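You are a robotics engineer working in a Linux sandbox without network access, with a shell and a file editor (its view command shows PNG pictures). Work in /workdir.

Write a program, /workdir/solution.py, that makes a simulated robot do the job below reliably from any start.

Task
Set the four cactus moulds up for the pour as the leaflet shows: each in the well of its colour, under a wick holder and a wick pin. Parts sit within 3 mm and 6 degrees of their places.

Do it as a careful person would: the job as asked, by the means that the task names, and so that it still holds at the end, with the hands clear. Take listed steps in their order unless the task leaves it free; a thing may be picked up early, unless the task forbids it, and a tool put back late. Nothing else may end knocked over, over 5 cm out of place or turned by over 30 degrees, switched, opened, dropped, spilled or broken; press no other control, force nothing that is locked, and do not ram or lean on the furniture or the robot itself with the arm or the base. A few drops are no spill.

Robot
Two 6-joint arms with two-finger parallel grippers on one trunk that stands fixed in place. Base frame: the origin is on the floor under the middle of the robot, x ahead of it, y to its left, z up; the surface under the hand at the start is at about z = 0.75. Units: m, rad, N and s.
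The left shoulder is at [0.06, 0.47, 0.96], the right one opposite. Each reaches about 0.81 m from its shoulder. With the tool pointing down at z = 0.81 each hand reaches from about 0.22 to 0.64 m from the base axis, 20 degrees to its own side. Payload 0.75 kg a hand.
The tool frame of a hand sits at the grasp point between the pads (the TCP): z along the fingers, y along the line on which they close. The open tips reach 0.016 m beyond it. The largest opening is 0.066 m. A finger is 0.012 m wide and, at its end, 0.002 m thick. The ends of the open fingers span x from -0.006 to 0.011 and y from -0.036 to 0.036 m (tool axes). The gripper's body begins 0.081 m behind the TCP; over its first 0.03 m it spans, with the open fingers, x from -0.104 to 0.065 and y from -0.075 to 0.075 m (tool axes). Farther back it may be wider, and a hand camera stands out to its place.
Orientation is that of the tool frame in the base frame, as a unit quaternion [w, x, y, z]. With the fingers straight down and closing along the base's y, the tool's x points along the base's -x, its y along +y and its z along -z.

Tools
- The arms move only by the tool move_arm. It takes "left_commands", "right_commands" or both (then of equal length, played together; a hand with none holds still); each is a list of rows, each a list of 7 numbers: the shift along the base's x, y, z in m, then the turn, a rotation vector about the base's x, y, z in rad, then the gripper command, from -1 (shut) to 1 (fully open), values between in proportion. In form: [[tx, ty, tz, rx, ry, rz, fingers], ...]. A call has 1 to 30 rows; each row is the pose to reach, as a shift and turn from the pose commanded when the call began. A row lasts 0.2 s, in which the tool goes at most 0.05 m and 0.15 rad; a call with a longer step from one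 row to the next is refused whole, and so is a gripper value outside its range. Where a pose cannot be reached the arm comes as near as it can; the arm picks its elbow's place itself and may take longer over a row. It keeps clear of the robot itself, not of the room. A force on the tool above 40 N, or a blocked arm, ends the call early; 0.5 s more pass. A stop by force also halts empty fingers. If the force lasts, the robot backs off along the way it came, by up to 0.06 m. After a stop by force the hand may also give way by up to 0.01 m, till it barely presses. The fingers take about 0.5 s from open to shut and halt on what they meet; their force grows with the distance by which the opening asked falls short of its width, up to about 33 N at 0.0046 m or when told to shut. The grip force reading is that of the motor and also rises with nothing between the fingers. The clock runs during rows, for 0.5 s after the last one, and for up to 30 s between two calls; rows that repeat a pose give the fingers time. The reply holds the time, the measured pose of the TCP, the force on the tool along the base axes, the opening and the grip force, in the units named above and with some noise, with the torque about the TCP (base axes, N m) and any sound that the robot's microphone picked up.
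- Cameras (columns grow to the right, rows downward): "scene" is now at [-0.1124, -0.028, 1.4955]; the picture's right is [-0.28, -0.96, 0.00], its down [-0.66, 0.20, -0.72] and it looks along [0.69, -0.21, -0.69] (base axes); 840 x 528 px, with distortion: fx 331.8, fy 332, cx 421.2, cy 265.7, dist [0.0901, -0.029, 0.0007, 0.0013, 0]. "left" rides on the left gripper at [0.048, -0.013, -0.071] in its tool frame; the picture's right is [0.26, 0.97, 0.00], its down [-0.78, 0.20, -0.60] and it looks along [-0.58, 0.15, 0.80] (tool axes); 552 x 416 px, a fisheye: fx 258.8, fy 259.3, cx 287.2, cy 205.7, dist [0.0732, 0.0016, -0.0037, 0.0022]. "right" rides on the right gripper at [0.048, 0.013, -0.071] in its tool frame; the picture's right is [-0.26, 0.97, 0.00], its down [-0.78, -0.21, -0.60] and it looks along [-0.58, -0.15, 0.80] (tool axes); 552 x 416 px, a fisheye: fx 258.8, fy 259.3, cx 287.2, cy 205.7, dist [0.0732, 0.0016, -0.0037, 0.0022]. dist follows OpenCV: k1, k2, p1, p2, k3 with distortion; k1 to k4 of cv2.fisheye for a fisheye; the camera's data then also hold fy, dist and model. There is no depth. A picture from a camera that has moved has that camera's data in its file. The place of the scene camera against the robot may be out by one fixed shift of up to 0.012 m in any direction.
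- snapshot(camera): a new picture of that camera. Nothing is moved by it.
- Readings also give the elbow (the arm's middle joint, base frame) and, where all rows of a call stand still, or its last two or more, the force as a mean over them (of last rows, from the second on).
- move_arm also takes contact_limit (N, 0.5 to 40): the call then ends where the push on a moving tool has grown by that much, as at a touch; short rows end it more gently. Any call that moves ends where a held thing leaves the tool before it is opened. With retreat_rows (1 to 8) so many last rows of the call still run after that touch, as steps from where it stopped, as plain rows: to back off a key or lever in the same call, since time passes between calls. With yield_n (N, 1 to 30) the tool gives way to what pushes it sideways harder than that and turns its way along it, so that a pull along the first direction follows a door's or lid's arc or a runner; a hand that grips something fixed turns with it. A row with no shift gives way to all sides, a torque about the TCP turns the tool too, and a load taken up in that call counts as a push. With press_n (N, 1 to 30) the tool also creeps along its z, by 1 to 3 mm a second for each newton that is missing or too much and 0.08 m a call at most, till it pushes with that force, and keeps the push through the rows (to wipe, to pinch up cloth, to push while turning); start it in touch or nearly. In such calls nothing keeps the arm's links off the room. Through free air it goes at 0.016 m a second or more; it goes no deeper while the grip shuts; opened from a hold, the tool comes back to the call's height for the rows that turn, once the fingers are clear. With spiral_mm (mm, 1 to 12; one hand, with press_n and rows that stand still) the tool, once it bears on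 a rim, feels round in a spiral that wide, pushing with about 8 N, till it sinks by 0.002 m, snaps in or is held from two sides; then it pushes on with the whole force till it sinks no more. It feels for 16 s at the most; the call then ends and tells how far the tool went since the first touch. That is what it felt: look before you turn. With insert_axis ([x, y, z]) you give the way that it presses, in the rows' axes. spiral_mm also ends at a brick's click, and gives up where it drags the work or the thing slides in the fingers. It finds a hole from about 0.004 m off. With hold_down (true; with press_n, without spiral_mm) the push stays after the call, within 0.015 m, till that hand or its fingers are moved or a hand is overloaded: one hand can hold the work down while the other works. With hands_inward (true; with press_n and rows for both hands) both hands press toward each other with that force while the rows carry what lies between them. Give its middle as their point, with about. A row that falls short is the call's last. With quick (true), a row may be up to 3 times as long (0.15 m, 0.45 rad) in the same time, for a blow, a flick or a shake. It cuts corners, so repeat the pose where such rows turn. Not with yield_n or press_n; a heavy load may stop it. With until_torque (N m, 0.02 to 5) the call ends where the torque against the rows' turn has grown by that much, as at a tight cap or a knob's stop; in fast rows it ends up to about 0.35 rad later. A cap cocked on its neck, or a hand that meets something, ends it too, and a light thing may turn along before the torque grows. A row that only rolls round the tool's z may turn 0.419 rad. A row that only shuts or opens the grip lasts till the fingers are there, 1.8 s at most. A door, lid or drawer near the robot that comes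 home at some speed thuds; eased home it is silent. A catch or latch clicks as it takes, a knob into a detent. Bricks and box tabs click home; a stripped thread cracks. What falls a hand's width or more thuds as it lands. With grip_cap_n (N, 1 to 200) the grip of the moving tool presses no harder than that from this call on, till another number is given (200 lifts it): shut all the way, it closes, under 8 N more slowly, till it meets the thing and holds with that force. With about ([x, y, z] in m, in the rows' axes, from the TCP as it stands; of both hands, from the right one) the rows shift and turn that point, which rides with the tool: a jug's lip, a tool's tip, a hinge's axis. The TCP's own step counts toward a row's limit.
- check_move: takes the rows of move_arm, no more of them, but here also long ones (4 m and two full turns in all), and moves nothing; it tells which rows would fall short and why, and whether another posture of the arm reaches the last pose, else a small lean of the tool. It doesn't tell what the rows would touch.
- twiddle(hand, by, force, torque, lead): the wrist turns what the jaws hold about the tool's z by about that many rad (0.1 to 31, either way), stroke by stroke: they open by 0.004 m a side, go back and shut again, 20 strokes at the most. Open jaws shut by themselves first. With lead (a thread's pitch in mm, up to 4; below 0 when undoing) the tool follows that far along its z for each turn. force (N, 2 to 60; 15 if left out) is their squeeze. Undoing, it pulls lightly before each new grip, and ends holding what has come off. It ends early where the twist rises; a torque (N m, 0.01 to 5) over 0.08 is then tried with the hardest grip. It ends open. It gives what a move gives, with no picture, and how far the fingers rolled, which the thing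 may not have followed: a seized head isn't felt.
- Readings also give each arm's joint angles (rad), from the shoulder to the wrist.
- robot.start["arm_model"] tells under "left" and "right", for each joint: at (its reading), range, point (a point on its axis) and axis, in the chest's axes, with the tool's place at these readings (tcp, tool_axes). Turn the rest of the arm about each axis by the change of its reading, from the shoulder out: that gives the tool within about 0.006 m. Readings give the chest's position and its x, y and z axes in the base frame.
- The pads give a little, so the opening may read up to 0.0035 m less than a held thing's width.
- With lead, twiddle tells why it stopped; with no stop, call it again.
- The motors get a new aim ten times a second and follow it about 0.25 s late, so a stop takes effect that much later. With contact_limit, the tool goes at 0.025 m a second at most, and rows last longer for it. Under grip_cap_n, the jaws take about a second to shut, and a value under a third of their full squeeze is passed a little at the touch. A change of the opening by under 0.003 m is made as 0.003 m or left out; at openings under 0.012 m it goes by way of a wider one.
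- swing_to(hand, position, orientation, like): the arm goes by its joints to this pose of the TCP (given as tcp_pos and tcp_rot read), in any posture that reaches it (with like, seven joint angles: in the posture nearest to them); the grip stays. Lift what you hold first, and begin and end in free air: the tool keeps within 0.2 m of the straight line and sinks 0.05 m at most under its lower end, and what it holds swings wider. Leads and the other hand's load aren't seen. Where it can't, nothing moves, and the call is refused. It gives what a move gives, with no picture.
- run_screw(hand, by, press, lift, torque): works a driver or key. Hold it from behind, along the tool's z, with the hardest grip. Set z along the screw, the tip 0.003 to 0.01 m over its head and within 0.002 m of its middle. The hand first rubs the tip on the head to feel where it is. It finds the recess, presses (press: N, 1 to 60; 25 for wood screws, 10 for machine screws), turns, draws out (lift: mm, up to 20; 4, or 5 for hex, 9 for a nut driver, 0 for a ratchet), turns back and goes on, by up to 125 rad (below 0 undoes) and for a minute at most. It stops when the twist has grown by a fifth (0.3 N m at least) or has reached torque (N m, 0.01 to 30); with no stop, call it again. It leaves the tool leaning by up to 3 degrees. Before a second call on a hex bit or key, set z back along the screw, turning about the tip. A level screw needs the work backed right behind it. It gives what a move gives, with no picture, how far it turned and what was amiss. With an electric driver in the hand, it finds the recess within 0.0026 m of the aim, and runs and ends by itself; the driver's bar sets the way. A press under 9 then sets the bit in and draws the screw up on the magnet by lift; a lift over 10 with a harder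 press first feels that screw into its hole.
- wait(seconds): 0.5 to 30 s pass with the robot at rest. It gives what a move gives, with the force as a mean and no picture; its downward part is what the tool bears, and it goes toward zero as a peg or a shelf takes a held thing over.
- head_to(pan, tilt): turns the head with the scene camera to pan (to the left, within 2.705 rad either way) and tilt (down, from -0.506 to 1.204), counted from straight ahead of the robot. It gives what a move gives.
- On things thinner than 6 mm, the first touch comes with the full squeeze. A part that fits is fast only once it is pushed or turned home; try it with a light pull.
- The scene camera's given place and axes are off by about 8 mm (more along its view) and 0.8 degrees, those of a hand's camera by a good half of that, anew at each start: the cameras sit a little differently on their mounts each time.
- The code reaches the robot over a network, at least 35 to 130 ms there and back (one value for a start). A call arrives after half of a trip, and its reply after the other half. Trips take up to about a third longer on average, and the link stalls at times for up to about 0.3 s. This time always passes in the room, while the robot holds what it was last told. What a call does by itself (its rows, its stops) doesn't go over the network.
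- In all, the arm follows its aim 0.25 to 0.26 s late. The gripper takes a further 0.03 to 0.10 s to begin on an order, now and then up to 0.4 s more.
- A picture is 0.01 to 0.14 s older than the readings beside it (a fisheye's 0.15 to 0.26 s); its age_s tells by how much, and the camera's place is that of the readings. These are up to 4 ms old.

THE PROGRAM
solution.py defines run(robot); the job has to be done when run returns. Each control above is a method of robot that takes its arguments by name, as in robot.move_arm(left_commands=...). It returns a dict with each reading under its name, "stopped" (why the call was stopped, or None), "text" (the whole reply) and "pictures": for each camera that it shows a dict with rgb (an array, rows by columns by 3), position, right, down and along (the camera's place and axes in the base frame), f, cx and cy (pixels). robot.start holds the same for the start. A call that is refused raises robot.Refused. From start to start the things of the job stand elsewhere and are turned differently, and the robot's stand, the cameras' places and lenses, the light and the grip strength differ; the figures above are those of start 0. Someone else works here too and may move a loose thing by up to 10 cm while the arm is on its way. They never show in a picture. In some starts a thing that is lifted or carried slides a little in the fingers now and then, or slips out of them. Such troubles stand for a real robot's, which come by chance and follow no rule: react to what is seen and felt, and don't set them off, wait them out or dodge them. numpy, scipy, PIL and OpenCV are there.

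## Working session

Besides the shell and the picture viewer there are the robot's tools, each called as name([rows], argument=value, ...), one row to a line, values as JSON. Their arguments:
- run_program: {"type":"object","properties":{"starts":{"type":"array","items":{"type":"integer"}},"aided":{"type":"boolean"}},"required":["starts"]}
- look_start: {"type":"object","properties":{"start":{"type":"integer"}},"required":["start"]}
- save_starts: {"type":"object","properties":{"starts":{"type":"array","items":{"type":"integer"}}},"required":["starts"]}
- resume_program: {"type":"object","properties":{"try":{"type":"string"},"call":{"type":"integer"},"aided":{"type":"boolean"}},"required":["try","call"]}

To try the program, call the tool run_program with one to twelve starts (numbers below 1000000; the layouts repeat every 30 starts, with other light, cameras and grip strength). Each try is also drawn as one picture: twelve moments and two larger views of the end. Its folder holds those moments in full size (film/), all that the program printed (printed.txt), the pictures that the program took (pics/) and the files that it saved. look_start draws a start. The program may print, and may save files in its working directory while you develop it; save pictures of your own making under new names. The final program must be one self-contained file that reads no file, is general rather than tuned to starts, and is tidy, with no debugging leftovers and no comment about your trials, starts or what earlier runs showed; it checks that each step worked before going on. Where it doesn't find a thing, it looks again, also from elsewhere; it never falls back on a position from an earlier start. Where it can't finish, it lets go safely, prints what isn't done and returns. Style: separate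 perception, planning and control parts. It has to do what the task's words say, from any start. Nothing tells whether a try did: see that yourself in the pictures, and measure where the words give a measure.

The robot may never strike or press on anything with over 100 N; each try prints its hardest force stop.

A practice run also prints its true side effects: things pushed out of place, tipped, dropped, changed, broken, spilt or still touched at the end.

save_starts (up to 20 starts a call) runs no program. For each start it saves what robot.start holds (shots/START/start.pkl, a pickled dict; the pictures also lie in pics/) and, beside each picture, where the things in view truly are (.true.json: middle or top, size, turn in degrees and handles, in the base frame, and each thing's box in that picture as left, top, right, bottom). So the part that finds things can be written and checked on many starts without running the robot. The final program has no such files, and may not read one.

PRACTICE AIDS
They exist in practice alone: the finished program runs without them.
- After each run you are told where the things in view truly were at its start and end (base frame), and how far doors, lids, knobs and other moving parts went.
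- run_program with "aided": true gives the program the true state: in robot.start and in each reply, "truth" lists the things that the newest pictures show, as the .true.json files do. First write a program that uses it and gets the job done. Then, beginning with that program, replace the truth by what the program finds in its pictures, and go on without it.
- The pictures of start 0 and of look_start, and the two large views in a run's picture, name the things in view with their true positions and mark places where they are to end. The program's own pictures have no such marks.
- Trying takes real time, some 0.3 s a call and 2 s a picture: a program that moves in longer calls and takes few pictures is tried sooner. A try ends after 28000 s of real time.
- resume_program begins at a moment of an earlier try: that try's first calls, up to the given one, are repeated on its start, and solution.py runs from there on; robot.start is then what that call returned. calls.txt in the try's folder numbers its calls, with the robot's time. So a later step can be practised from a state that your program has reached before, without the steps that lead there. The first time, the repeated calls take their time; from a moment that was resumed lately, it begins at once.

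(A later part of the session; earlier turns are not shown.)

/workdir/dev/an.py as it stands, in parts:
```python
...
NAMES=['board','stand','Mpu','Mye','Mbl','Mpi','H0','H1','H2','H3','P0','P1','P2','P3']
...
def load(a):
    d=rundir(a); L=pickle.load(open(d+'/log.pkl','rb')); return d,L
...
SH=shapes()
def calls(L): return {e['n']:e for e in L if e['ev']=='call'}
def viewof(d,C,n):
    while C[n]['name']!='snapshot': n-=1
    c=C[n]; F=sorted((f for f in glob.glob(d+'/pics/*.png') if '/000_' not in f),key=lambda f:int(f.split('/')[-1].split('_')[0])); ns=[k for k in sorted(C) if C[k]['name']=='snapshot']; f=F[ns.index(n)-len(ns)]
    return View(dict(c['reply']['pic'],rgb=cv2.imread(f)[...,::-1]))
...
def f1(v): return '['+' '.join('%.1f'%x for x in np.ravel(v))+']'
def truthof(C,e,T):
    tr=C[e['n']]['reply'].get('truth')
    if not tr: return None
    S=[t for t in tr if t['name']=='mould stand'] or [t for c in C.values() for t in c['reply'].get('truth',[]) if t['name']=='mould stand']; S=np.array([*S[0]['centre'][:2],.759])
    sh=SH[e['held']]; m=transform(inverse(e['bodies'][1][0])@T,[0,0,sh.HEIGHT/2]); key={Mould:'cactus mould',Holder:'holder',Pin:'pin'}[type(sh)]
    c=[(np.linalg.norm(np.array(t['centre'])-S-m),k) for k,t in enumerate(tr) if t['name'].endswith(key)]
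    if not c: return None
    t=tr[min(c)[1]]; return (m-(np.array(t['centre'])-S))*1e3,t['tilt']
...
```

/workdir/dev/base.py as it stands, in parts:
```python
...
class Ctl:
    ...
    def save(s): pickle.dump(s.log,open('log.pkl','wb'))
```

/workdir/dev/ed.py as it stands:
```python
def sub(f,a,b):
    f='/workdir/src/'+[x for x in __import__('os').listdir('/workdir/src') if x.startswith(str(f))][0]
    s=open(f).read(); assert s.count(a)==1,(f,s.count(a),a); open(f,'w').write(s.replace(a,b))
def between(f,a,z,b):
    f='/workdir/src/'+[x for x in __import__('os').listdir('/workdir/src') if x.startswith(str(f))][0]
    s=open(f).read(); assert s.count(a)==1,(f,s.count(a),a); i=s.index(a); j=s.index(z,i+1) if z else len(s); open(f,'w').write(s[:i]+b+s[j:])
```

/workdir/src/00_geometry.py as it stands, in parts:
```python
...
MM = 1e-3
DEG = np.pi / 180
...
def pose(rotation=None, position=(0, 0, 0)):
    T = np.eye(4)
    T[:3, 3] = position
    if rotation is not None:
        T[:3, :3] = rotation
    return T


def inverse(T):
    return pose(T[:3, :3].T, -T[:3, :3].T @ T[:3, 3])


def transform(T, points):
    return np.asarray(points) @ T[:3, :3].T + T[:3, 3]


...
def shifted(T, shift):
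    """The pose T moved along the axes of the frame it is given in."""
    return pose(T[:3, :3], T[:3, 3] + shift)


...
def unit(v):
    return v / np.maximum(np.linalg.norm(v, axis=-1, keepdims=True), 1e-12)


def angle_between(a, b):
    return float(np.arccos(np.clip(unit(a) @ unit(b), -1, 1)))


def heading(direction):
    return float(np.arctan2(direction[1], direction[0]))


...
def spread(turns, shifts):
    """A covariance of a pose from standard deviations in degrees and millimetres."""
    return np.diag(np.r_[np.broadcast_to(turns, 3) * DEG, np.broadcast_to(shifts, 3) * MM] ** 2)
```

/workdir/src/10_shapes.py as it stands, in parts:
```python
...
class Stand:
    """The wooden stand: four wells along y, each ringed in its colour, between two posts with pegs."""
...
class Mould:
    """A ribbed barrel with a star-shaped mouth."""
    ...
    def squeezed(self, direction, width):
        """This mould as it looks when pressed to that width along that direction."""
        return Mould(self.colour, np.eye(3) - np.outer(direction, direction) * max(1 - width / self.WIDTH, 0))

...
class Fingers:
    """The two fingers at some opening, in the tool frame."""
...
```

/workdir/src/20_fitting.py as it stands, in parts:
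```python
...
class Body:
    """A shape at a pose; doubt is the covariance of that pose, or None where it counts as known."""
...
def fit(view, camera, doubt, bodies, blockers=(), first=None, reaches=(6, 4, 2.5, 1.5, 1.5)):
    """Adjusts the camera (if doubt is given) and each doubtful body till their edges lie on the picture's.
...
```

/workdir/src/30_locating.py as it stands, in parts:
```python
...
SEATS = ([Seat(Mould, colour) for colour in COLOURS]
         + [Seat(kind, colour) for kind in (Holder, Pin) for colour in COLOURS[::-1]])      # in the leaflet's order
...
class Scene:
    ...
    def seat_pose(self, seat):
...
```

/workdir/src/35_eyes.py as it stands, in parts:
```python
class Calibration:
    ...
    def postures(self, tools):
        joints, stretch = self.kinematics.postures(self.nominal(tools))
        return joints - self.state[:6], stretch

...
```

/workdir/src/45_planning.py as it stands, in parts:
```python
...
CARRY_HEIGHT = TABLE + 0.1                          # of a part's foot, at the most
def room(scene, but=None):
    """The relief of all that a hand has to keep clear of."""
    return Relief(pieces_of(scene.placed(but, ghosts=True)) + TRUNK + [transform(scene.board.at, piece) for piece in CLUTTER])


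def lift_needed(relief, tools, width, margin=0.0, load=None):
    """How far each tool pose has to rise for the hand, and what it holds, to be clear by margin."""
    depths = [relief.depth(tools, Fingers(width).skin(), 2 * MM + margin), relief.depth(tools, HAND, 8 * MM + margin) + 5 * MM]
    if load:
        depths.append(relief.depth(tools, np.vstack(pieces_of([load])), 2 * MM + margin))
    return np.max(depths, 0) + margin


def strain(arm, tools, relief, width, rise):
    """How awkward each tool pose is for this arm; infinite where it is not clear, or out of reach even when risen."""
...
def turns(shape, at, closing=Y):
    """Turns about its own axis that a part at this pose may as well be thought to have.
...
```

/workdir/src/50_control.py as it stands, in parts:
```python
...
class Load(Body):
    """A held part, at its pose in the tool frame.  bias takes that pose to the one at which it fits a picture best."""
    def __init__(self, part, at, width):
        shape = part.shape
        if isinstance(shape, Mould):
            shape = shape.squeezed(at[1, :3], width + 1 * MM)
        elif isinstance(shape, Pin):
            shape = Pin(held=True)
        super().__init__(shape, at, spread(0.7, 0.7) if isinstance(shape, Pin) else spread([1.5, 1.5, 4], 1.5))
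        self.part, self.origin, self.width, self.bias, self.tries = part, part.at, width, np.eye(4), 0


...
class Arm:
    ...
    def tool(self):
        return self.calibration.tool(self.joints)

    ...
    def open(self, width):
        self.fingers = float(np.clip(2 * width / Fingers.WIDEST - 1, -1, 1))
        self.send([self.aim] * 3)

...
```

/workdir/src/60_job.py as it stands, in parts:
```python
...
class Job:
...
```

```bash
cd /workdir; cat > dev/t10.py <<'EOF'
# why a tilted mould's unturned option is impossible
exec(open('/workdir/dev/an.py').read().split('\nif __name__')[0])
class R: pass
def restore(d,L,e):
    r=R(); r.start=pickle.load(open('/workdir/shots/0/start.pkl','rb')); r.start['arm_model']=L[0]['model']
    j=Job(r); sc=j.scene
    for b,s in zip([sc.board,sc.stand]+sc.parts,e['bodies']): b.at,b.doubt=s
    sc.lost=[([sc.board,sc.stand]+sc.parts)[k] for k in e['lost']]
    arm=j.arms[e['side']=='right']; arm.calibration.state=e['cal'].copy(); arm.joints=e['joints']; arm.width=e['width']
    if e['load']: arm.load=Load(([sc.board,sc.stand]+sc.parts)[e['held']],e['load'][0],e['width'])
    return j,arm
if __name__=='__main__':
  for a in sys.argv[1:]:
    d,L=load(a); last=None
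    for p in [e for e in L if e['ev']=='place' and abs(e['goal'][2,3]-.767)<.002]:
        for e in [x for x in L if x['ev']=='look' and p['n0']<=x['n']<=p['n'] and x.get('load') and x.get('camera') is not None]:
            j,arm=restore(d,L,e); tool=shifted(p['goal'],Z*.0012)@inverse(arm.load.at); lean=np.arctan2(-tool[2,0],-tool[2,2])/DEG
            if last is not None and abs(lean-last)<2.5: continue
            last=lean
            q,st=arm.calibration.postures(tool[None]); ri=arm.calibration.postures(shifted(tool,Z*(CARRY_HEIGHT-.767))[None])[1]; r2=arm.calibration.postures(shifted(tool,Z*.04)[None])[1]
            print(a,e['n'],NAMES[e['held']],arm.side,'lean %.0f stretch %.3f risen %.3f r40 %.3f'%(lean,st[0],ri[0],r2[0]),f1(q),'lift %.1f'%(lift_needed(room(j.scene),tool[None],.058)[0]*1e3),'cost %.1f'%strain(arm,tool[None],room(j.scene),.058,CARRY_HEIGHT-.767)[0])
EOF
python3 dev/t10.py 026_start213 026_start224 026_start235 026_start246 026_start257
```

```text
026_start213 28 Mpu right lean 16 stretch 0.609 risen 0.637 r40 0.619 [0.6 0.4 2.0 0.1 0.4 -0.3] lift -3.5 cost 0.5
026_start213 83 Mye right lean 8 stretch 0.734 risen 0.759 r40 0.743 [0.7 0.5 1.7 -0.0 0.8 -0.0] lift -6.4 cost 0.0
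026_start213 101 Mye right lean 2 stretch 0.767 risen 0.791 r40 0.776 [0.7 0.6 1.6 -0.0 0.9 -0.0] lift -6.3 cost 0.1
026_start213 152 Mbl right lean 8 stretch 0.830 risen 0.852 r40 0.838 [0.8 0.7 1.4 -0.0 0.9 0.1] lift -4.8 cost 0.0
026_start213 203 Mpi left lean 2 stretch 0.964 risen 0.983 r40 0.971 [0.9 1.0 0.7 -0.0 1.3 0.2] lift -5.1 cost inf
026_start213 229 Mpi left lean 8 stretch 0.928 risen 0.948 r40 0.935 [0.9 0.9 1.0 -0.0 1.1 0.2] lift -5.2 cost 0.4
026_start213 241 Mpi left lean -5 stretch 1.008 risen 1.026 r40 1.014 [0.9 1.3 0.2 0.0 1.7 0.2] lift -3.4 cost inf
026_start224 46 Mpu right lean 8 stretch 0.807 risen 0.830 r40 0.815 [0.4 0.7 1.5 0.1 0.9 -0.3] lift -4.9 cost 0.0
026_start224 122 Mye right lean 1 stretch 0.920 risen 0.941 r40 0.928 [0.6 0.9 1.0 0.0 1.3 -0.2] lift -7.3 cost 0.3
026_start224 132 Mye right lean -7 stretch 0.968 risen 0.987 r40 0.975 [0.6 1.0 0.7 0.0 1.5 -0.1] lift -5.7 cost inf
026_start224 204 Mbl right lean 16 stretch 0.907 risen 0.926 r40 0.914 [0.7 0.9 1.1 0.1 0.9 -0.1] lift -7.4 cost 0.2
026_start224 236 Mbl right lean 14 stretch 0.923 risen 0.943 r40 0.930 [0.7 0.9 1.0 0.1 1.0 -0.1] lift -6.2 cost 0.3
026_start224 246 Mbl right lean 11 stretch 0.944 risen 0.963 r40 0.951 [0.7 1.0 0.9 0.1 1.1 -0.1] lift -5.6 cost 0.7
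026_start224 274 Mpi left lean 22 stretch 0.955 risen 0.972 r40 0.961 [0.8 1.0 0.8 -0.0 0.9 0.0] lift -7.5 cost 1.2
026_start224 473 P2 right lean 28 stretch 0.936 risen 0.959 r40 0.945 [0.7 0.9 0.9 0.2 0.9 -0.3] lift -7.9 cost 1.2
026_start224 488 P2 right lean 24 stretch 0.959 risen 0.982 r40 0.967 [0.7 1.0 0.8 0.2 1.0 -0.3] lift -8.3 cost 1.4
026_start235 29 Mpu right lean 16 stretch 0.711 risen 0.735 r40 0.720 [0.2 0.5 1.8 0.2 0.7 -0.8] lift -5.1 cost 0.2
026_start235 72 Mye right lean 22 stretch 0.721 risen 0.743 r40 0.728 [0.4 0.6 1.7 0.3 0.5 -0.7] lift -1.5 cost 0.6
026_start235 84 Mye right lean 11 stretch 0.783 risen 0.805 r40 0.791 [0.4 0.6 1.5 0.1 0.8 -0.5] lift -3.9 cost 0.0
026_start235 100 Mye right lean 1 stretch 0.846 risen 0.868 r40 0.854 [0.4 0.7 1.3 -0.0 1.1 -0.4] lift 2.5 cost inf
026_start235 110 Mye right lean -4 stretch 0.876 risen 0.897 r40 0.884 [0.5 0.8 1.2 -0.1 1.2 -0.4] lift 3.9 cost inf
026_start235 120 Mye right lean -9 stretch 0.904 risen 0.923 r40 0.911 [0.5 0.9 1.1 -0.1 1.4 -0.3] lift 5.4 cost inf
026_start235 149 Mbl right lean 28 stretch 0.754 risen 0.773 r40 0.760 [0.5 0.6 1.6 0.3 0.5 -0.5] lift -5.7 cost 1.0
026_start235 161 Mbl right lean 24 stretch 0.773 risen 0.793 r40 0.780 [0.5 0.6 1.6 0.2 0.6 -0.4] lift -5.7 cost 0.6
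026_start235 235 Mpi right lean 16 stretch 0.890 risen 0.910 r40 0.897 [0.7 0.8 1.1 0.0 0.9 -0.2] lift -7.1 cost 0.1
026_start246 28 Mpu right lean 27 stretch 0.698 risen 0.718 r40 0.704 [0.4 0.5 1.8 0.5 0.4 -0.7] lift 1.9 cost inf
026_start246 93 Mye right lean 8 stretch 0.873 risen 0.894 r40 0.880 [0.6 0.8 1.2 0.0 1.0 -0.2] lift -4.3 cost 0.0
026_start246 150 Mbl right lean 16 stretch 0.905 risen 0.925 r40 0.912 [0.7 0.9 1.1 0.1 0.9 -0.1] lift -7.8 cost 0.2
026_start246 168 Mbl right lean 12 stretch 0.931 risen 0.950 r40 0.938 [0.7 0.9 1.0 0.0 1.0 -0.1] lift -7.4 cost 0.4
026_start246 201 Mpi left lean 22 stretch 0.957 risen 0.974 r40 0.963 [0.8 1.0 0.8 0.0 1.0 0.1] lift -1.6 cost 1.2
026_start246 382 P2 right lean 27 stretch 0.932 risen 0.954 r40 0.940 [0.8 0.9 0.9 0.2 0.8 -0.3] lift -8.4 cost 1.0
026_start246 430 P3 right lean 8 stretch 0.872 risen 0.900 r40 0.883 [0.6 0.7 1.2 0.0 1.0 0.1] lift -8.3 cost 0.0
026_start257 29 Mpu right lean 9 stretch 0.674 risen 0.702 r40 0.684 [0.3 0.4 1.9 0.1 0.7 -0.6] lift -7.9 cost 0.0
026_start257 41 Mpu right lean -2 stretch 0.736 risen 0.761 r40 0.745 [0.3 0.5 1.7 -0.0 1.0 -0.5] lift -5.8 cost 0.2
026_start257 51 Mpu right lean -13 stretch 0.796 risen 0.818 r40 0.804 [0.4 0.7 1.5 -0.1 1.2 -0.4] lift 9.0 cost inf
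026_start257 83 Mye right lean 16 stretch 0.682 risen 0.707 r40 0.691 [0.4 0.5 1.8 0.1 0.6 -0.5] lift -5.5 cost 0.2
026_start257 95 Mye right lean 4 stretch 0.751 risen 0.775 r40 0.760 [0.5 0.6 1.6 0.0 0.9 -0.3] lift -3.5 cost 0.0
026_start257 111 Mye right lean -8 stretch 0.821 risen 0.842 r40 0.828 [0.5 0.7 1.4 -0.1 1.2 -0.3] lift 5.8 cost inf
026_start257 137 Mbl right lean 22 stretch 0.712 risen 0.735 r40 0.720 [0.6 0.5 1.8 0.1 0.5 -0.3] lift -5.6 cost 0.6
026_start257 190 Mpi right lean 8 stretch 0.873 risen 0.894 r40 0.880 [0.7 0.8 1.2 -0.0 1.0 -0.1] lift -6.3 cost 0.0
026_start257 202 Mpi right lean -4 stretch 0.946 risen 0.966 r40 0.953 [0.7 1.0 0.9 -0.0 1.4 -0.1] lift -4.7 cost 0.9
```

```bash
cd /workdir; cat > dev/t11.py <<'EOF'
# belief minus truth of a held mould near its well, and how the last stage went
exec(open('/workdir/dev/an.py').read().split('\nif __name__')[0])
rows=[]
for d in sorted(glob.glob('/workdir/runs/02[3-9]*')+glob.glob('/workdir/runs/021*')+glob.glob('/workdir/runs/018*')+glob.glob('/workdir/runs/03*')):
    if not os.path.exists(d+'/log.pkl') or len(sys.argv)>1 and not any(d.split('/')[-1].startswith(a) for a in sys.argv[1:]): continue
    L=pickle.load(open(d+'/log.pkl','rb')); C=calls(L)
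    for p in [e for e in L if e['ev']=='place' and abs(e['goal'][2,3]-.767)<.0012 and e['goal'][2,2]>.99]:
        ls=[x for x in L if x['ev']=='look' and p['n0']<=x['n']<=p['n'] and x.get('load') and x.get('camera') is not None and x['held']<6]
        prev=None
        for e in ls:
            T=e['tool']@e['load'][0]; st=e['bodies'][1][0]; g=st@pose(None,[0,Stand.WELL_Y[SH[e['held']].colour],.008])
            off=(T-g)[:3,3]*1e3; tr=truthof(C,e,T)
            fy=unit(e['tool'][:3,1]*[1,1,0]); fx=np.cross(fy,Z); F=np.array([fx,fy,Z])
            if tr is not None and prev is not None and 5<prev[0][2]<11.2 and off[2]<prev[0][2]+1:
                rows.append([int(d.split('start')[1]),e['side']=='right',heading(fx)/DEG,np.arctan2(-e['tool'][2,0],-e['tool'][2,2])/DEG,*(F@prev[0]),*(F@prev[1]),*(F@off),*(F@tr[0]),angle_between(T[:3,2],Z)/DEG,T[:3,2]@fx/DEG,e['width']*1e3])
            prev=(off,tr[0]) if tr is not None else None
A=np.array(rows); np.save('/tmp/t11.npy',A); bad=(A[:,12]>3.4)|(A[:,16]>3)
print(len(A),'caught',bad.sum())
for nm,m in(('ok',~bad),('bad',bad)):
    print(nm,'before',A[m,4:7].mean(0),A[m,4:7].std(0),'E',A[m,7:10].mean(0),A[m,7:10].std(0),'after',A[m,10:13].mean(0),A[m,10:13].std(0),'E',A[m,13:16].mean(0))
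for r in A[bad]: print(f1(r))
EOF
python3 dev/t11.py
```

```text
128 caught 39
ok before [-0.31 -0.04  8.44] [0.45 0.51 0.9 ] E [-0.51  0.01  0.2 ] [0.5  0.35 0.43] after [-0.34 -0.06  1.07] [0.53 0.58 0.76] E [-0.47  0.05  0.31]
bad before [ 0.49 -0.12  9.51] [0.54 0.44 0.76] E [-0.68  0.08  0.31] [0.56 0.35 0.32] after [ 0.99 -0.19  5.72] [0.64 0.32 1.87] E [-0.69  0.03  0.31]
[37.0 0.0 -44.9 31.1 -0.6 -0.4 6.8 0.1 0.3 -0.2 1.2 -1.0 3.6 0.3 -0.2 -0.4 0.4 -0.4 46.7]
[37.0 0.0 -44.6 31.3 0.6 0.1 9.0 0.6 0.2 0.0 2.1 0.1 7.6 0.5 0.1 0.5 4.7 -4.7 46.7]
[37.0 0.0 -45.1 31.5 -0.5 -0.8 8.9 0.2 -0.1 -0.1 0.7 -1.0 5.5 -0.2 -0.3 0.5 0.3 -0.3 47.1]
[35.0 0.0 -45.6 7.4 0.9 -0.5 10.2 -0.7 -0.5 0.2 1.9 -0.4 6.4 -0.3 0.3 0.2 8.2 -8.2 45.8]
[47.0 1.0 45.2 15.7 0.4 -0.8 9.5 -0.3 -0.1 -0.5 1.2 -0.1 3.1 -0.2 -0.1 -0.1 8.2 -8.2 46.2]
[47.0 1.0 45.4 22.3 1.0 -0.5 10.1 -1.0 0.2 0.1 1.6 -0.2 5.8 -0.9 0.5 0.5 9.2 -9.2 46.2]
[134.0 1.0 44.9 7.5 0.9 -0.0 10.0 -0.5 -0.1 0.0 1.5 -0.2 5.6 -0.4 -0.2 0.3 9.7 -9.6 45.7]
[134.0 1.0 45.1 -3.1 0.5 -0.3 9.5 -1.0 -0.3 0.5 0.1 -0.6 7.8 -1.1 -0.5 0.8 3.4 -3.4 46.1]
[134.0 1.0 44.8 16.0 0.9 -0.6 10.0 -1.3 0.1 -0.0 1.5 -0.2 7.2 -1.1 0.4 0.1 5.4 -5.4 46.1]
[134.0 0.0 -45.5 22.7 0.1 0.3 9.4 -0.6 -0.4 0.4 0.2 0.0 9.7 -0.9 -0.1 -0.3 1.0 0.9 46.1]
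[142.0 0.0 -45.2 27.0 -0.3 0.6 9.0 0.4 -0.1 -0.0 0.6 0.4 7.8 -0.2 -0.3 -0.2 0.2 -0.2 46.2]
[142.0 0.0 -45.6 7.5 0.3 0.2 9.7 -1.2 0.1 0.7 0.4 0.1 5.7 -1.3 0.0 0.5 9.0 -9.0 45.8]
[38.0 1.0 46.3 7.4 0.4 -0.3 9.6 -0.2 0.4 0.6 0.8 -0.1 4.6 -1.4 -0.0 0.3 10.2 -10.2 46.1]
[38.0 0.0 -44.6 16.4 1.0 0.1 9.8 -0.4 0.0 -0.2 1.2 0.1 7.4 -0.5 0.1 0.4 5.0 -5.0 46.1]
[33.0 1.0 45.5 -0.9 0.9 0.6 10.5 -0.6 0.6 0.5 1.3 0.2 5.3 -1.1 0.2 0.9 10.9 -10.9 46.2]
[33.0 1.0 45.0 -12.1 -1.3 -0.1 6.9 -1.3 -0.1 0.9 -1.2 -0.1 5.3 -1.1 -0.1 1.3 0.4 0.3 46.2]
[55.0 1.0 45.4 15.2 0.5 -0.4 9.5 -0.3 0.4 0.5 1.3 -0.4 4.5 -0.4 0.2 0.1 11.1 -11.0 46.2]
[55.0 1.0 45.1 4.1 0.8 0.2 9.4 -0.7 0.2 0.4 0.7 -0.2 2.1 -0.3 0.6 -0.0 4.9 -4.9 46.2]
[55.0 1.0 45.2 26.7 0.3 -0.5 10.0 -1.1 1.0 1.0 1.2 -0.4 6.3 -0.7 0.3 0.1 7.6 -7.6 46.2]
[55.0 1.0 45.2 17.7 1.3 -0.6 10.3 -1.0 0.2 0.3 1.6 -0.2 4.8 -1.0 -0.3 0.4 11.4 -11.3 46.2]
[55.0 1.0 45.6 6.1 1.0 -0.4 10.3 -1.2 0.4 0.3 1.3 -0.3 4.6 -1.0 -0.4 0.2 10.8 -10.8 45.8]
[213.0 1.0 45.1 7.7 0.3 0.6 9.2 -0.5 -0.1 0.2 0.6 0.2 2.3 -0.5 -0.4 0.2 5.4 -5.3 46.1]
[213.0 0.0 -45.3 7.0 0.7 -0.6 9.5 -1.0 -0.6 0.5 2.2 -0.4 4.7 -0.5 -0.5 0.3 12.1 -12.0 46.1]
[224.0 1.0 43.9 7.8 0.4 -0.2 9.3 -0.4 0.4 0.3 1.3 -0.3 6.0 -0.6 0.5 -0.2 7.2 -7.2 45.8]
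[224.0 1.0 44.5 -0.2 1.3 0.5 10.1 -0.2 0.5 0.1 1.2 -0.0 6.2 -1.2 0.0 0.1 6.9 -6.9 45.8]
[224.0 1.0 43.8 16.4 0.7 -0.2 9.6 -0.7 -0.3 0.6 1.0 -0.2 8.9 -0.5 -0.3 -0.1 0.5 -0.5 45.8]
[224.0 1.0 44.0 15.3 0.4 1.0 9.4 -1.7 0.2 0.4 0.5 0.6 8.6 -0.6 -0.3 0.6 1.3 -1.2 45.8]
[224.0 1.0 43.7 14.2 1.5 -0.5 10.3 -0.1 -0.4 0.3 1.1 -0.2 9.0 -0.2 0.7 0.0 1.8 -1.7 45.8]
[235.0 1.0 45.1 22.4 0.7 0.3 9.4 -0.8 0.2 0.4 1.5 -0.2 4.3 -0.2 0.4 -0.0 11.1 -11.0 45.9]
[235.0 1.0 45.1 11.3 0.7 -0.4 9.6 0.0 0.3 0.6 0.9 -0.3 4.8 -0.7 0.3 0.4 10.6 -10.6 45.9]
[235.0 1.0 45.4 0.7 -0.1 0.1 9.6 -1.5 0.0 0.6 0.1 -0.2 6.8 -0.9 0.5 0.7 5.0 -5.0 45.9]
[235.0 1.0 45.4 -5.1 0.0 0.6 9.5 -1.4 0.6 0.5 0.1 0.2 7.3 -1.2 0.1 0.2 3.9 -3.9 45.9]
[246.0 1.0 44.5 16.4 0.3 -0.5 9.1 -0.4 0.2 0.1 0.5 0.0 2.0 -0.9 -0.0 -0.1 4.0 -4.0 46.2]
[257.0 1.0 44.9 8.1 0.5 -0.6 9.1 -0.4 0.1 0.1 1.0 -0.9 4.4 -0.5 -0.1 0.1 10.3 -10.2 46.0]
[257.0 1.0 45.3 -3.2 0.1 0.1 9.0 -1.4 0.1 -0.0 1.0 -0.2 4.3 -1.1 -0.3 -0.0 10.2 -10.1 46.0]
[257.0 1.0 45.6 15.1 0.7 -0.3 9.8 -1.8 0.3 0.8 1.5 -0.5 5.1 -1.0 -0.4 0.7 11.2 -11.2 46.0]
[257.0 1.0 45.4 2.8 0.4 0.0 9.3 -0.6 -0.7 0.3 1.0 -0.1 4.9 -1.2 -0.2 0.6 10.6 -10.5 46.2]
[257.0 1.0 44.8 7.4 0.9 -0.4 10.6 -0.5 -0.4 0.6 1.5 -0.1 5.2 -0.4 0.5 0.8 11.5 -11.4 46.0]
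[279.0 0.0 -45.7 7.9 0.7 0.0 10.1 -0.9 0.0 0.1 0.4 0.0 7.6 -1.6 0.0 1.5 5.9 -5.9 45.9]
```

```bash
cd /workdir; cat > dev/t12.py <<'EOF'
# a mould's believed pose: before the grip, after it, in the well, after the release; all along the tool's forward line
exec(open('/workdir/dev/an.py').read().split('\nif __name__')[0])
P=[];Q=[]
for d in sorted(glob.glob('/workdir/runs/02[3-9]*')+glob.glob('/workdir/runs/03*')):
    if not os.path.exists(d+'/log.pkl') or len(sys.argv)>1 and not any(d.split('/')[-1].startswith(a) for a in sys.argv[1:]): continue
    L=pickle.load(open(d+'/log.pkl','rb')); C=calls(L); LK=[x for x in L if x['ev']=='look' and x.get('camera') is not None]
    for p in [e for e in L if e['ev']=='pick' and e['part']<6 and 'error' not in e]:
        ls=[x for x in LK if p['n0']<x['n']<=p['n']]
        if len(ls)<5: continue
        pre=[x for x in ls if not x['load']]; post=[x for x in ls if x['load']]
        if len(post)<2: continue
        fy=unit(pre[-1]['tool'][:3,1]*[1,1,0]); F=np.array([np.cross(fy,Z),fy,Z]); m=SH[2].middle
        rel=lambda e:inverse(e['bodies'][0][0])
        a=[transform(x['bodies'][p['part']][0],m) for x in pre]; b=[transform(x['tool']@x['load'][0],m) for x in post]; c=[transform(x['load'][0],m) for x in post]
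        P.append([*(F@(a[1]-a[0])),*(F@(a[-1]-a[1])),*(F@(b[0]-a[-1])),*(F@post[0]['tool'][:3,:3]@(c[1]-c[0])),*(F@post[0]['tool'][:3,:3]@(transform(post[1]['bias']@post[1]['load'][0],m)-c[1]))])
    for p in [e for e in L if e['ev']=='place' and abs(e['goal'][2,3]-.767)<.0012 and e['goal'][2,2]>.99 and 'error' not in e]:
        ls=[x for x in LK if p['n0']<x['n']<=p['n']]
        if not ls[-2]['load'] or ls[-2]['held']>5: continue
        e=ls[-2]; k=e['held']; fy=unit(e['tool'][:3,1]*[1,1,0]); F=np.array([np.cross(fy,Z),fy,Z])
        g=lambda x:transform(x['bodies'][1][0],[0,Stand.WELL_Y[SH[k].colour],.028])
        tr=truthof(C,dict(ls[-1],held=k),ls[-1]['bodies'][k][0])
        Q.append([*(F@(transform(e['tool']@e['load'][0],m)-g(e))),*(F@(transform(ls[-1]['bodies'][k][0],m)-g(ls[-1]))),*(F@tr[0]/1e3 if tr else [np.nan]*3)])
P,Q=np.array(P)*1e3,np.array(Q)*1e3
for i,nm in enumerate(['45->17','17->0','grip','lift','bias']): print(nm,len(P),np.median(P[:,3*i:3*i+3],0),P[:,3*i:3*i+3].std(0))
for i,nm in enumerate(['held in well','released','released E']): print(nm,len(Q),np.nanmean(Q[:,3*i:3*i+3],0),np.nanstd(Q[:,3*i:3*i+3],0))
EOF
python3 dev/t12.py
```

```text
45->17 99 [-0.05  0.02  0.01] [0.07 0.08 0.02]
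17->0 99 [-0.02 -0.    0.02] [0.09 0.08 0.02]
grip 99 [-1.23 -0.03  0.92] [0.59 0.62 0.37]
lift 99 [ 0.74 -0.06 -0.9 ] [0.36 0.16 0.36]
bias 99 [-0.77  0.04  0.92] [0.37 0.17 0.37]
held in well 67 [-0.36 -0.01  1.24] [0.49 0.49 1.19]
released 67 [0.04 0.   0.33] [0.42 0.41 0.21]
released E 67 [-0.21  0.02  0.33] [0.4  0.39 0.21]
```

```bash
cd /workdir; cat src/20_fitting.py | sed -n '95,330p'
```

```text
    return result


def covered(sight, points, bodies):
    """Which points the hand or one of these bodies hides in a picture."""
    everything = list(bodies) + carried(sight.riders, sight.camera)
    return hidden(points.reshape(-1, 3), sight.camera[:3, 3], everything).reshape(points.shape[:-1])


def blockers_in(sight, bodies):
    return carried(bodies, inverse(sight.camera)) + list(sight.riders)


def visible_edges(view, camera, body, others, clearance=1.2 * MM):
    """The edges of a body, in its own frame, that lie in the picture with nothing before or close beside them."""
    eye = camera[:3, 3]
    edges = body.shape.edges(transform(inverse(body.at), eye))
    edges = select(edges, view.shows(view.project(transform(inverse(camera) @ body.at, edges.point))))
    placed = moved_edges(edges, body.at)
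    others = [other for other in others if other is not body]
    beside = np.vstack([placed.point + side * clearance * placed.outward for side in (-1, 1)])
    blocked = hidden(beside, eye, others).reshape(2, -1).any(0)
    if not isinstance(body.shape, Fingers):
        blocked |= hidden(placed.point + 0.3 * MM * placed.outward, eye, [body])
    return select(edges, ~blocked)


def edge_pixels(view, seen):
    """Pixels, outward picture normals and pixel slopes of edges given in the camera's frame."""
    slopes = view.slopes(seen.point)
    tangent = unit(np.einsum("nij,nj->ni", slopes, seen.tangent))
    normal = tangent @ [[0, -1], [1, 0]]
    normal *= np.sign(np.einsum("ni,nij,nj->n", normal, slopes, seen.outward) + 1e-9)[:, None]
    return view.project(seen.point), normal, slopes


def search_edges(view, pixels, normals, steps, reach):
    """How far along its normal each edge truly lies, in pixels, and whether it was found."""
    offsets = np.arange(-reach - 1.5, reach + 1.51, 0.5)
    across = pixels[:, None] + offsets[:, None] * normals[:, None]
    along = (normals @ [[0, 1], [-1, 0]])[:, None]
    profile = sum(view.sample(across + k * along) for k in (-1, 0, 1)) / 3
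    rise = profile[:, 4:] - profile[:, :-4]
    level = (profile[:, 4:] + profile[:, :-4]) / 2 + DARK_FLOOR
    expected = unit(steps)[:, None]
    free = ~steps.any(1)[:, None]

    def strength(gradient):
        match = np.sum(gradient * expected, 2)
        rest = gradient - match[..., None] * expected
        rest = np.linalg.norm(rest - rest.mean(2, keepdims=True), axis=2)
        return np.where(free, np.linalg.norm(gradient, axis=2), match - 0.5 * rest)

    offsets, rows = offsets[2:-2], np.arange(len(pixels))
    score = strength(rise / level)
    peak = (score[:, 1:-1] >= score[:, :-2]) & (score[:, 1:-1] >= score[:, 2:])
    full = np.where(free[:, 0], 0.3, 0.45 * np.linalg.norm(steps, axis=1))[:, None]
    merit = peak * np.minimum(score[:, 1:-1] / full, 1) * np.exp(-0.4 * (offsets[1:-1] / reach) ** 2)
    best = np.argmax(merit, 1) + 1
    found = peak[rows, best - 1] & (score[rows, best] > np.maximum(0.2 * full[:, 0], 0.04))
    even = rise / level[rows, best][:, None]
    even = np.where(free, np.linalg.norm(even, axis=2), np.sum(even * expected, 2))
    near = np.clip(best[:, None] + [-1, 0, 1], 1, even.shape[1] - 2)
    best = near[rows, np.argmax(even[rows[:, None], near], 1)]
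    before, top, after = (even[rows, best + k] for k in (-1, 0, 1))
    fraction = np.clip(0.5 * (before - after) / np.minimum(before - 2 * top + after, -1e-9), -1, 1)
    return offsets[best] + 0.5 * fraction, found


# camera pose and its covariance; per body: pose, covariance, plain edges matched and looked for, and how closely all match
Fit = namedtuple("Fit", "camera doubt bodies")
BodyFit = namedtuple("BodyFit", "at doubt matched sought score")
PIXEL_NOISE = 0.6


def fit(view, camera, doubt, bodies, blockers=(), first=None, reaches=(6, 4, 2.5, 1.5, 1.5)):
    """Adjusts the camera (if doubt is given) and each doubtful body till their edges lie on the picture's.

    The given poses are the prior.  first maps "camera" or a body to another pose to begin from.
    blockers only hide things; they are given in the camera's frame.
    """
    first = first or {}
    priors = [camera] + [body.at for body in bodies]
    doubts = [doubt] + [body.doubt for body in bodies]
    now = [first.get("camera", camera)] + [first.get(body, body.at) for body in bodies]
    free = [k for k, d in enumerate(doubts) if d is not None]
    place = {k: slice(6 * i, 6 * i + 6) for i, k in enumerate(free)}
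    stiffness = np.zeros((6 * len(free),) * 2)
    for k in free:
        stiffness[place[k], place[k]] = np.linalg.inv(doubts[k])

    for round_, reach in enumerate(reaches):
        if round_ % 2 == 0:
            placed = [Body(body.shape, at) for body, at in zip(bodies, now[1:])]
            edges = [visible_edges(view, now[0], body, placed + carried(blockers, now[0])) for body in placed]
        owner = np.repeat(np.arange(1, len(now)), [len(e.point) for e in edges])
        if not len(owner):
            return Fit(now[0], doubt, [BodyFit(body.at, body.doubt, 0, 0, 0) for body in bodies])
        relative = [inverse(now[0]) @ at for at in now]
        seen = join([moved_edges(e, T) for e, T in zip(edges, relative[1:])])
        pixels, normals, slopes = edge_pixels(view, seen)
        offset, found = search_edges(view, pixels, normals, seen.step, reach)
        pull = np.einsum("ni,nij->nj", normals, slopes)
        lever = np.hstack([np.cross(seen.point, pull), pull])
        jacobian = np.zeros((len(owner), len(stiffness)))
        for k in free:
            if k == 0:
                jacobian[:, place[k]] = -lever
            else:
                jacobian[owner == k, place[k]] = lever[owner == k] @ adjoint(relative[k])
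        strayed = np.concatenate([change_between(priors[k], now[k]) for k in free] + [[]])
        change = np.zeros(len(stiffness))
        for scale in (0.8 * reach, 0.5 * reach, 0.3 * reach, 0.3 * reach):
            weight = found * seen.weight ** 2 / (1 + ((offset - jacobian @ change) / scale) ** 2) ** 2 / PIXEL_NOISE ** 2
            information = jacobian.T @ (jacobian * weight[:, None]) + stiffness
            change = np.linalg.solve(information, jacobian.T @ (weight * offset) - stiffness @ strayed)
        for k in free:
            now[k] = nudged(now[k], change[place[k]])

    miss = np.where(found, np.abs(offset - jacobian @ change), np.inf)
    score = seen.weight * (np.exp(-0.5 * (miss / PIXEL_NOISE) ** 2) - 0.35)
    judged = owner * (np.abs(np.sum(pull * seen.outward, 1)) >= view.plain)
    covariance = np.linalg.inv(information)
    after = [covariance[place[k], place[k]] if k in place else None for k in range(len(now))]
    return Fit(now[0], after[0], [BodyFit(now[k], after[k], seen.sure[(judged == k) & (miss < 1)].sum(), seen.sure[judged == k].sum(),
                                          score[owner == k].sum()) for k in range(1, len(now))])


def rough_changes(view, seen, to_camera, doubt, count=3, limit=76):
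    """Likely changes of a pose whose doubt is too wide for fit, best first.

    seen are the edges in the camera's frame; to_camera takes a change of that pose to their motion in this frame.
    """
    if len(seen.point) < 8:
        return [np.zeros(6)]
    rng = np.random.default_rng(0)
    seen = select(seen, rng.permutation(len(seen.point))[:220])
    pixels, normals, slopes = edge_pixels(view, seen)
    motion = np.concatenate([np.cross(seen.point[:, None], slopes), slopes], 2) @ to_camera
    radius = int(np.clip(3 * np.sqrt(np.einsum("nij,jk,nik->n", motion, doubt, motion).max()), 12, limit) / 2)
    logs = np.log(cv2.GaussianBlur(view.image, (0, 0), 0.8) + DARK_FLOOR)
    rises = np.concatenate(np.gradient(logs, axis=(1, 0)), 2)
    rises = np.pad(rises, ((2 * radius + 2,) * 2, (2 * radius + 2,) * 2, (0, 0)))
    maps = np.empty((len(pixels), 2 * radius + 1, 2 * radius + 1), np.float32)
    for k, (u, v) in enumerate(np.round(pixels).astype(int) + 2):
        patch = rises[v:v + 4 * radius + 1, u:u + 4 * radius + 1]
        step = seen.step[k] if seen.step[k].any() else np.full(3, 0.3)
        match = patch @ np.outer(normals[k], step / (0.2 * step @ step)).astype(np.float32).ravel()
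        match = np.clip(match if seen.step[k].any() else np.abs(match), 0, 1)
        near = 0.5 * cv2.dilate(match, np.ones((3, 3))) + 0.5 * cv2.dilate(match, np.ones((7, 7)))
        maps[k] = near[::2, ::2]
    stiffness = np.linalg.inv(doubt)
    moves = (motion / 2).reshape(-1, 6).T.astype(np.float32)

    def merit(changes):
        cell = np.clip(changes.astype(np.float32) @ moves + (radius + 0.5), 0, 2 * radius).astype(np.int32)
        support = maps[np.arange(len(maps)), cell[:, 1::2], cell[:, ::2]].mean(1)
        return support - 0.004 * np.sum((changes @ stiffness) * changes, 1)

    metric = np.einsum("nij,nik->jk", motion, motion) / len(motion)

    def best_few(changes, keep, apart):
        order = changes[np.argsort(-merit(changes))[:600]]
        kept = []
        while len(order) and len(kept) < keep:
            kept.append(order[0])
            gap = order - order[0]
            order = order[np.sum((gap @ metric) * gap, 1) > apart ** 2]
        return np.array(kept)

    changes = rng.standard_normal((12000, 6)) @ np.linalg.cholesky(doubt).T * 1.2
    for keep, pixels_off in ((40, 4.0), (20, 2.5), (10, 1.2)):
        kept = best_few(changes, keep, pixels_off)
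        jitter = np.linalg.cholesky(np.linalg.inv(metric / pixels_off ** 2 + 2 * stiffness))
        changes = np.vstack([kept, np.repeat(kept, 100, 0) + rng.standard_normal((100 * len(kept), 6)) @ jitter.T * 0.7])
    return list(best_few(changes, count, 4.0))


def share_matched(fits):
    return sum(f.matched for f in fits) / max(sum(f.sought for f in fits), 1)


def locate_camera(view, camera, doubt, bodies, blockers=()):
    """Fits a camera whose pose may be well off, trying the likely rough poses in turn."""
    everything = list(bodies) + carried(blockers, camera)
    seen = join([moved_edges(visible_edges(view, camera, body, everything), inverse(camera) @ body.at) for body in bodies])
    best = None
    for change in rough_changes(view, seen, -np.eye(6), doubt):
        result = fit(view, camera, doubt, bodies, blockers, {"camera": nudged(camera, change)})
        if best is None or sum(f.matched for f in result.bodies) > sum(f.matched for f in best.bodies):
            best = result
        if share_matched(best.bodies) > 0.7:
            break
    return best


def locate_swung(view, camera, body, pivot, blockers):
    """Fits a body that may have swung far about the y axis of the pivot frame, which is given in its own."""
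    def fitted(angle):
        at = body.at @ pivot @ pose(turn(Y * angle)) @ inverse(pivot)
        doubt = reframed(spread([0.15, 1.2, 0.15], [1, 0.08, 1]), pivot)
        return fit(view, camera, None, [Body(body.shape, at, doubt)], blockers, None, (2.5, 1.5, 1.5)).bodies[0]

    return max((fitted(angle) for angle in np.arange(-24, 25, 2) * DEG), key=lambda result: result.score)


def locate_body(view, camera, body, blockers=()):
    """Fits one body whose pose may be well off, from a known camera pose."""
    def fitted(change):
        return fit(view, camera, None, [body], blockers, {body: nudged(body.at, change)}, reaches).bodies[0]

    relative = inverse(camera) @ body.at
    reaches = np.clip(body.shape.probe * view.focal[0] / np.linalg.norm(relative[:3, 3]), 1.5, (4, 3, 2, 1.5, 1.5))
    best = fitted(np.zeros(6))
    if share_matched([best]) > 0.75:
        return best
    seen = moved_edges(visible_edges(view, camera, body, carried(blockers, camera)), relative)
    return max([best] + [fitted(change) for change in rough_changes(view, seen, adjoint(relative), body.doubt)],
               key=lambda result: result.matched)


def locate_in_all(sights, body, others):
    """Fits one body to one picture after the other; the fit counts the edges of all, and each has to bear it out."""
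    for sight in sights:
        result = locate_body(sight.view, sight.camera, body, blockers_in(sight, others))
        body = Body(body.shape, result.at, result.doubt + reframed(spread(1, 0.7), pose(None, body.shape.middle)))
    if len(sights) == 1:
        return result
    body.doubt = reframed(spread(0.3, 0.4), pose(None, body.shape.middle))
    fits = [fit(sight.view, sight.camera, None, [body], blockers_in(sight, others), None, (1.5, 1.5)).bodies[0] for sight in sights]
    borne_out = all(one.matched >= 0.35 * one.sought - 3 for one in fits)
    return BodyFit(result.at, result.doubt, borne_out * sum(one.matched for one in fits), sum(one.sought for one in fits),
                   sum(one.score for one in fits))
```

```bash
cd /workdir; cat > dev/t13.py <<'EOF'
# which squash model makes a gripped mould fit where it stood
exec(open('/workdir/dev/an.py').read().split('\nif __name__')[0])
R={}
for d in sorted(glob.glob('/workdir/runs/026*')):
    L=pickle.load(open(d+'/log.pkl','rb')); C=calls(L); LK=[x for x in L if x['ev']=='look' and x.get('camera') is not None]
    for p in [e for e in L if e['ev']=='pick' and e['part']<6 and 'error' not in e]:
        post=[x for x in LK if p['n0']<x['n']<=p['n'] and x['load']]
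        if len(post)<2: continue
        e=post[0]; v=viewof(d,C,e['n']); fy=unit(e['tool'][:3,1]*[1,1,0]); F=np.array([np.cross(fy,Z),fy,Z]); m=SH[2].middle
        pre=[x for x in LK if p['n0']<x['n']<=p['n'] and not x['load']][-1]; rest=pre['bodies'][p['part']][0]
        at=e['load0'][0]; dy=at[1,:3]; dx=np.cross(dy,Z); dx=unit(dx); fingers=Body(Fingers(e['width']),inverse(e['mount']))
        for extra in (0,1,2):
          for b in (0,.25,.5,.75,1):
            s=1-(e['width']+extra*MM)/.051
            sh=Mould(SH[p['part']].colour,np.eye(3)-np.outer(dy,dy)*s+np.outer(dx,dx)*s*b)
            r=fit(v,e['mount'],None,[Body(sh,at,spread([1.5,1.5,4],1.5))],[fingers],None,(4,3,2,1.5,1.5)).bodies[0]
            T=e['tool']@r.at
            R.setdefault((extra,b),[]).append([*(F@(transform(T,m)-transform(rest,m))*1e3),*(F@T[:3,2]/DEG)[:2],100*r.matched/r.sought,r.score])
for k,a in R.items(): a=np.array(a); print(k,len(a),a.mean(0),a.std(0)[:5])
EOF
OMP_NUM_THREADS=1 python3 dev/t13.py
```

```text
(0, 0) 46 [-2.17 -0.12  1.69  1.89 -0.27 80.86 39.89] [0.69 0.8  0.41 3.34 2.22]
(0, 0.25) 46 [-2.1  -0.12  1.44  2.66 -0.29 78.28 35.09] [0.61 0.75 0.37 3.29 2.22]
(0, 0.5) 46 [-2.02 -0.13  1.19  3.38 -0.31 73.48 30.05] [0.59 0.72 0.35 3.26 2.22]
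(0, 0.75) 46 [-1.9  -0.15  0.92  4.07 -0.33 69.37 25.7 ] [0.54 0.7  0.39 3.23 2.22]
(0, 1) 46 [-1.65 -0.16  0.58  4.64 -0.33 65.78 21.31] [0.57 0.7  0.45 3.22 2.21]
(1, 0) 46 [-1.12 -0.13  0.91  1.25 -0.28 83.32 43.33] [0.63 0.73 0.37 3.36 2.23]
(1, 0.25) 46 [-1.09 -0.12  0.73  1.86 -0.27 81.82 40.66] [0.67 0.71 0.4  3.33 2.23]
(1, 0.5) 46 [-1.12 -0.13  0.6   2.5  -0.28 79.47 37.82] [0.67 0.7  0.42 3.29 2.22]
(1, 0.75) 46 [-1.05 -0.13  0.41  3.07 -0.3  77.1  34.03] [0.62 0.7  0.37 3.25 2.23]
(1, 1) 46 [-1.07 -0.13  0.29  3.68 -0.31 74.33 31.14] [0.61 0.7  0.36 3.23 2.24]
(2, 0) 46 [-0.04 -0.13  0.16  0.65 -0.29 83.33 43.06] [0.65 0.7  0.39 3.42 2.27]
(2, 0.25) 46 [ 0.01 -0.13 -0.01  1.06 -0.28 83.51 43.22] [0.58 0.69 0.34 3.37 2.25]
(2, 0.5) 46 [-0.02 -0.14 -0.13  1.51 -0.27 82.11 41.7 ] [0.54 0.69 0.37 3.33 2.24]
(2, 0.75) 46 [-0.09 -0.13 -0.2   1.99 -0.27 80.66 40.1 ] [0.63 0.69 0.43 3.3  2.24]
(2, 1) 46 [-0.13 -0.13 -0.28  2.46 -0.27 80.08 38.95] [0.68 0.69 0.47 3.27 2.24]
```

```bash
cd /workdir; cat > /tmp/e1.py <<'EOF'
exec(open('/workdir/dev/ed.py').read())
sub('50', "shape = shape.squeezed(at[1, :3], width + 1 * MM)", "shape = shape.squeezed(at[1, :3], width + 2.1 * MM)        # the pads give a little")
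EOF
python3 /tmp/e1.py; sed -i 's/e\[.width.\]+.001/e["width"]+.0021/' dev/an.py
cat > /tmp/q.py <<'EOF'
exec(open('/workdir/dev/t10.py').read().split("\nif __name__=='__main__':\n  for")[0])
d,L=load('026_start246'); e=[x for x in L if x['ev']=='look' and x['n']==28][0]; j,arm=restore(d,L,e)
g=j.scene.seat_pose(SEATS[0]); rel=room(j.scene)
for k,o in enumerate(turns(arm.load.shape,g)):
    tools=np.array([shifted(g@o,Z*(gap+.5)*MM) for gap in (.7,2.2,3.7,5.2,6.7)])@inverse(arm.load.at)
    print(k,strain(arm,tools,rel,.058,CARRY_HEIGHT-g[2,3]),lift_needed(rel,tools,.058)*1e3,arm.calibration.postures(tools)[0][0])
print(arm.load.at)
EOF
python3 /tmp/q.py; python3 dev/an.py show 026_start246 10 32 | cut -c1-200
```

```text
0 [ inf 1.25 1.24 1.22 1.21] [ 1.86  0.36 -1.14 -2.64 -4.14] [ 0.39  0.53  1.8   0.47  0.41 -0.73]
1 [inf inf inf inf inf] [18.5 17.  15.5 14.  12.5] [ 0.32  0.59  1.7   0.63  0.63 -1.28]
2 [inf inf inf inf inf] [23.88 22.38 20.88 19.38 17.88] [ 0.28  0.67  1.54  0.61  0.89 -1.62]
3 [inf inf inf inf inf] [24.4 22.9 21.4 19.9 18.4] [ 0.28  0.77  1.33  0.53  1.15 -1.89]
4 [inf inf inf inf inf] [28.71 27.21 25.71 24.21 22.71] [ 0.3   0.89  1.09  0.44  1.41 -2.14]
5 [inf inf inf inf inf] [28.72 27.22 25.72 24.22 22.72] [ 0.34  1.02  0.84  0.33  1.64 -2.41]
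6 [inf inf inf inf inf] [28.72 27.22 25.72 24.22 22.72] [ 0.39  1.15  0.59  0.2   1.84 -2.71]
7 [inf inf inf inf inf] [28.61 27.11 25.61 24.11 22.61] [ 0.45  1.24  0.4   0.05  1.97 -3.04]
8 [inf inf inf inf inf] [28.49 26.99 25.49 23.99 22.49] [ 0.51  1.19  0.5  -0.11  1.9   2.89]
9 [inf inf inf inf inf] [24.06 22.56 21.06 19.56 18.06] [ 0.57  1.07  0.75 -0.24  1.72  2.58]
10 [inf inf inf inf inf] [23.89 22.39 20.89 19.39 17.89] [ 0.61  0.94  1.   -0.36  1.49  2.3 ]
11 [inf inf inf inf inf] [18.87 17.37 15.87 14.37 12.87] [ 0.64  0.81  1.25 -0.46  1.24  2.05]
12 [ inf  inf 0.97 0.97 0.97] [ 2.16  0.66 -0.84 -2.34 -3.84] [ 0.64  0.7   1.47 -0.55  0.98  1.79]
13 [0.95 0.95 0.94 0.94 0.94] [-2.62 -4.12 -5.62 -7.12 -8.62] [ 0.62  0.61  1.64 -0.6   0.72  1.48]
14 [1.12 1.11 1.09 1.08 1.07] [-2.62 -4.12 -5.62 -7.12 -8.62] [ 0.56  0.55  1.77 -0.52  0.48  1.04]
15 [1.4  1.38 1.37 1.35 1.33] [-2.62 -4.12 -5.62 -7.12 -8.62] [ 0.48  0.52  1.82 -0.1   0.34  0.22]
[[-0.63 -0.63 -0.45  0.01]
 [-0.71  0.71  0.   -0.  ]
 [ 0.32  0.32 -0.89  0.03]
 [ 0.    0.    0.    1.  ]]
10 mount True [44.9 -12.2 -66.3]
10 look [7.8 -6.2 0.2] 7.1° board:84 stand:77 
===== ('Mould', 'purple')
--- pick Mpu right [422.9 94.8 759.0] lean 26
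11  mv l   F [-147.0 448.4 113.3] err [-0.6 -0.2 -0.3] 0.3° w 66.0 F [0.9 -0.1 -1.2]
12 swing_to None
14  mv r   F [122.3 616.8 -185.6] err [-1.0 -0.7 4.1] 0.3° w 66.0 F [-3.3 -5.0 0.1]
15  mv r   F [1.0 0.7 -6.3] err [0.5 0.5 -0.9] 0.2° w 66.0 F [-3.3 -4.3 0.1]
17 look [2.1 -0.9 -1.9] 0.1° board:100 stand:76 
18  mv r   F [-2.9 0.3 -25.2] err [0.0 0.2 -0.7] 0.3° w 66.0 F [1.0 0.5 1.1]
19 look [0.3 -0.1 0.1] 0.1° stand:80 
20  mv r g F [-0.4 -0.1 -16.3] err [-0.1 -0.2 -2.1] 0.3° w 66.0 F [-1.2 -1.5 1.3]
21 look [-0.0 -0.0 -0.1] 0.1° stand:68 Mye:53 
22  mv r   F [0.2 0.2 10.2] err [-0.0 0.1 1.9] 0.2° w 66.0 F [0.4 0.3 -1.9]
23  mv r g F [0.0 -0.1 -9.9] err [-0.9 0.1 -0.7] 0.3° w 66.0 F [-0.9 -0.9 1.9]
24 look [0.2 0.0 -0.2] 0.1° stand:63 Mye:52 
25 shut w 46.4 f 9.7
26 look [-0.0 -0.0 0.5] 0.4° stand:52 Mye:57 load:83 dload [0.0 -0.5 -0.1 -0.8 -0.2 1.3] E[-1.2 -0.6 1.4] t0
27  mv r g   [0.0 0.0 26.4] err [1.3 2.2 0.3] 0.5° w 46.2 F [2.0 3.3 -1.6]
28 look [-0.1 -0.1 0.0] 0.3° stand:79 Mbl:58 load:80 dload [-0.0 0.1 0.0 0.0 0.0 -0.0] E[0.3 -0.5 -0.2] t1
--- place [0.0 -120.0 8.0]
29  mv r   F [0.0 0.0 52.3] err [1.3 2.2 -2.9] 0.3° w 46.2 F [0.4 0.2 -2.9]
30  mv r   F [92.5 -343.1 2.9] err [0.0 -1.1 0.8] 0.1° w 46.2 F [3.4 0.9 -1.6]
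31  mv r   F [-0.0 1.1 -35.3] err [-0.2 0.3 -1.4] 0.3° w 46.2 F [0.6 -0.6 1.5]
32 look [0.2 -0.4 0.8] 0.1° board:100 stand:82 load:84 dload [0.0 -0.0 0.0 -0.0 0.0 -0.0] togoal [-1.2 -0.3 35.8] tilt 0.3 E[0.8 0.7 -0.2] t0
33  mv r g F [1.3 0.2 -12.4] err [-1.7 0.9 -0.0] 0.3° w 46.2 F [-0.7 -0.9 0.6]
```

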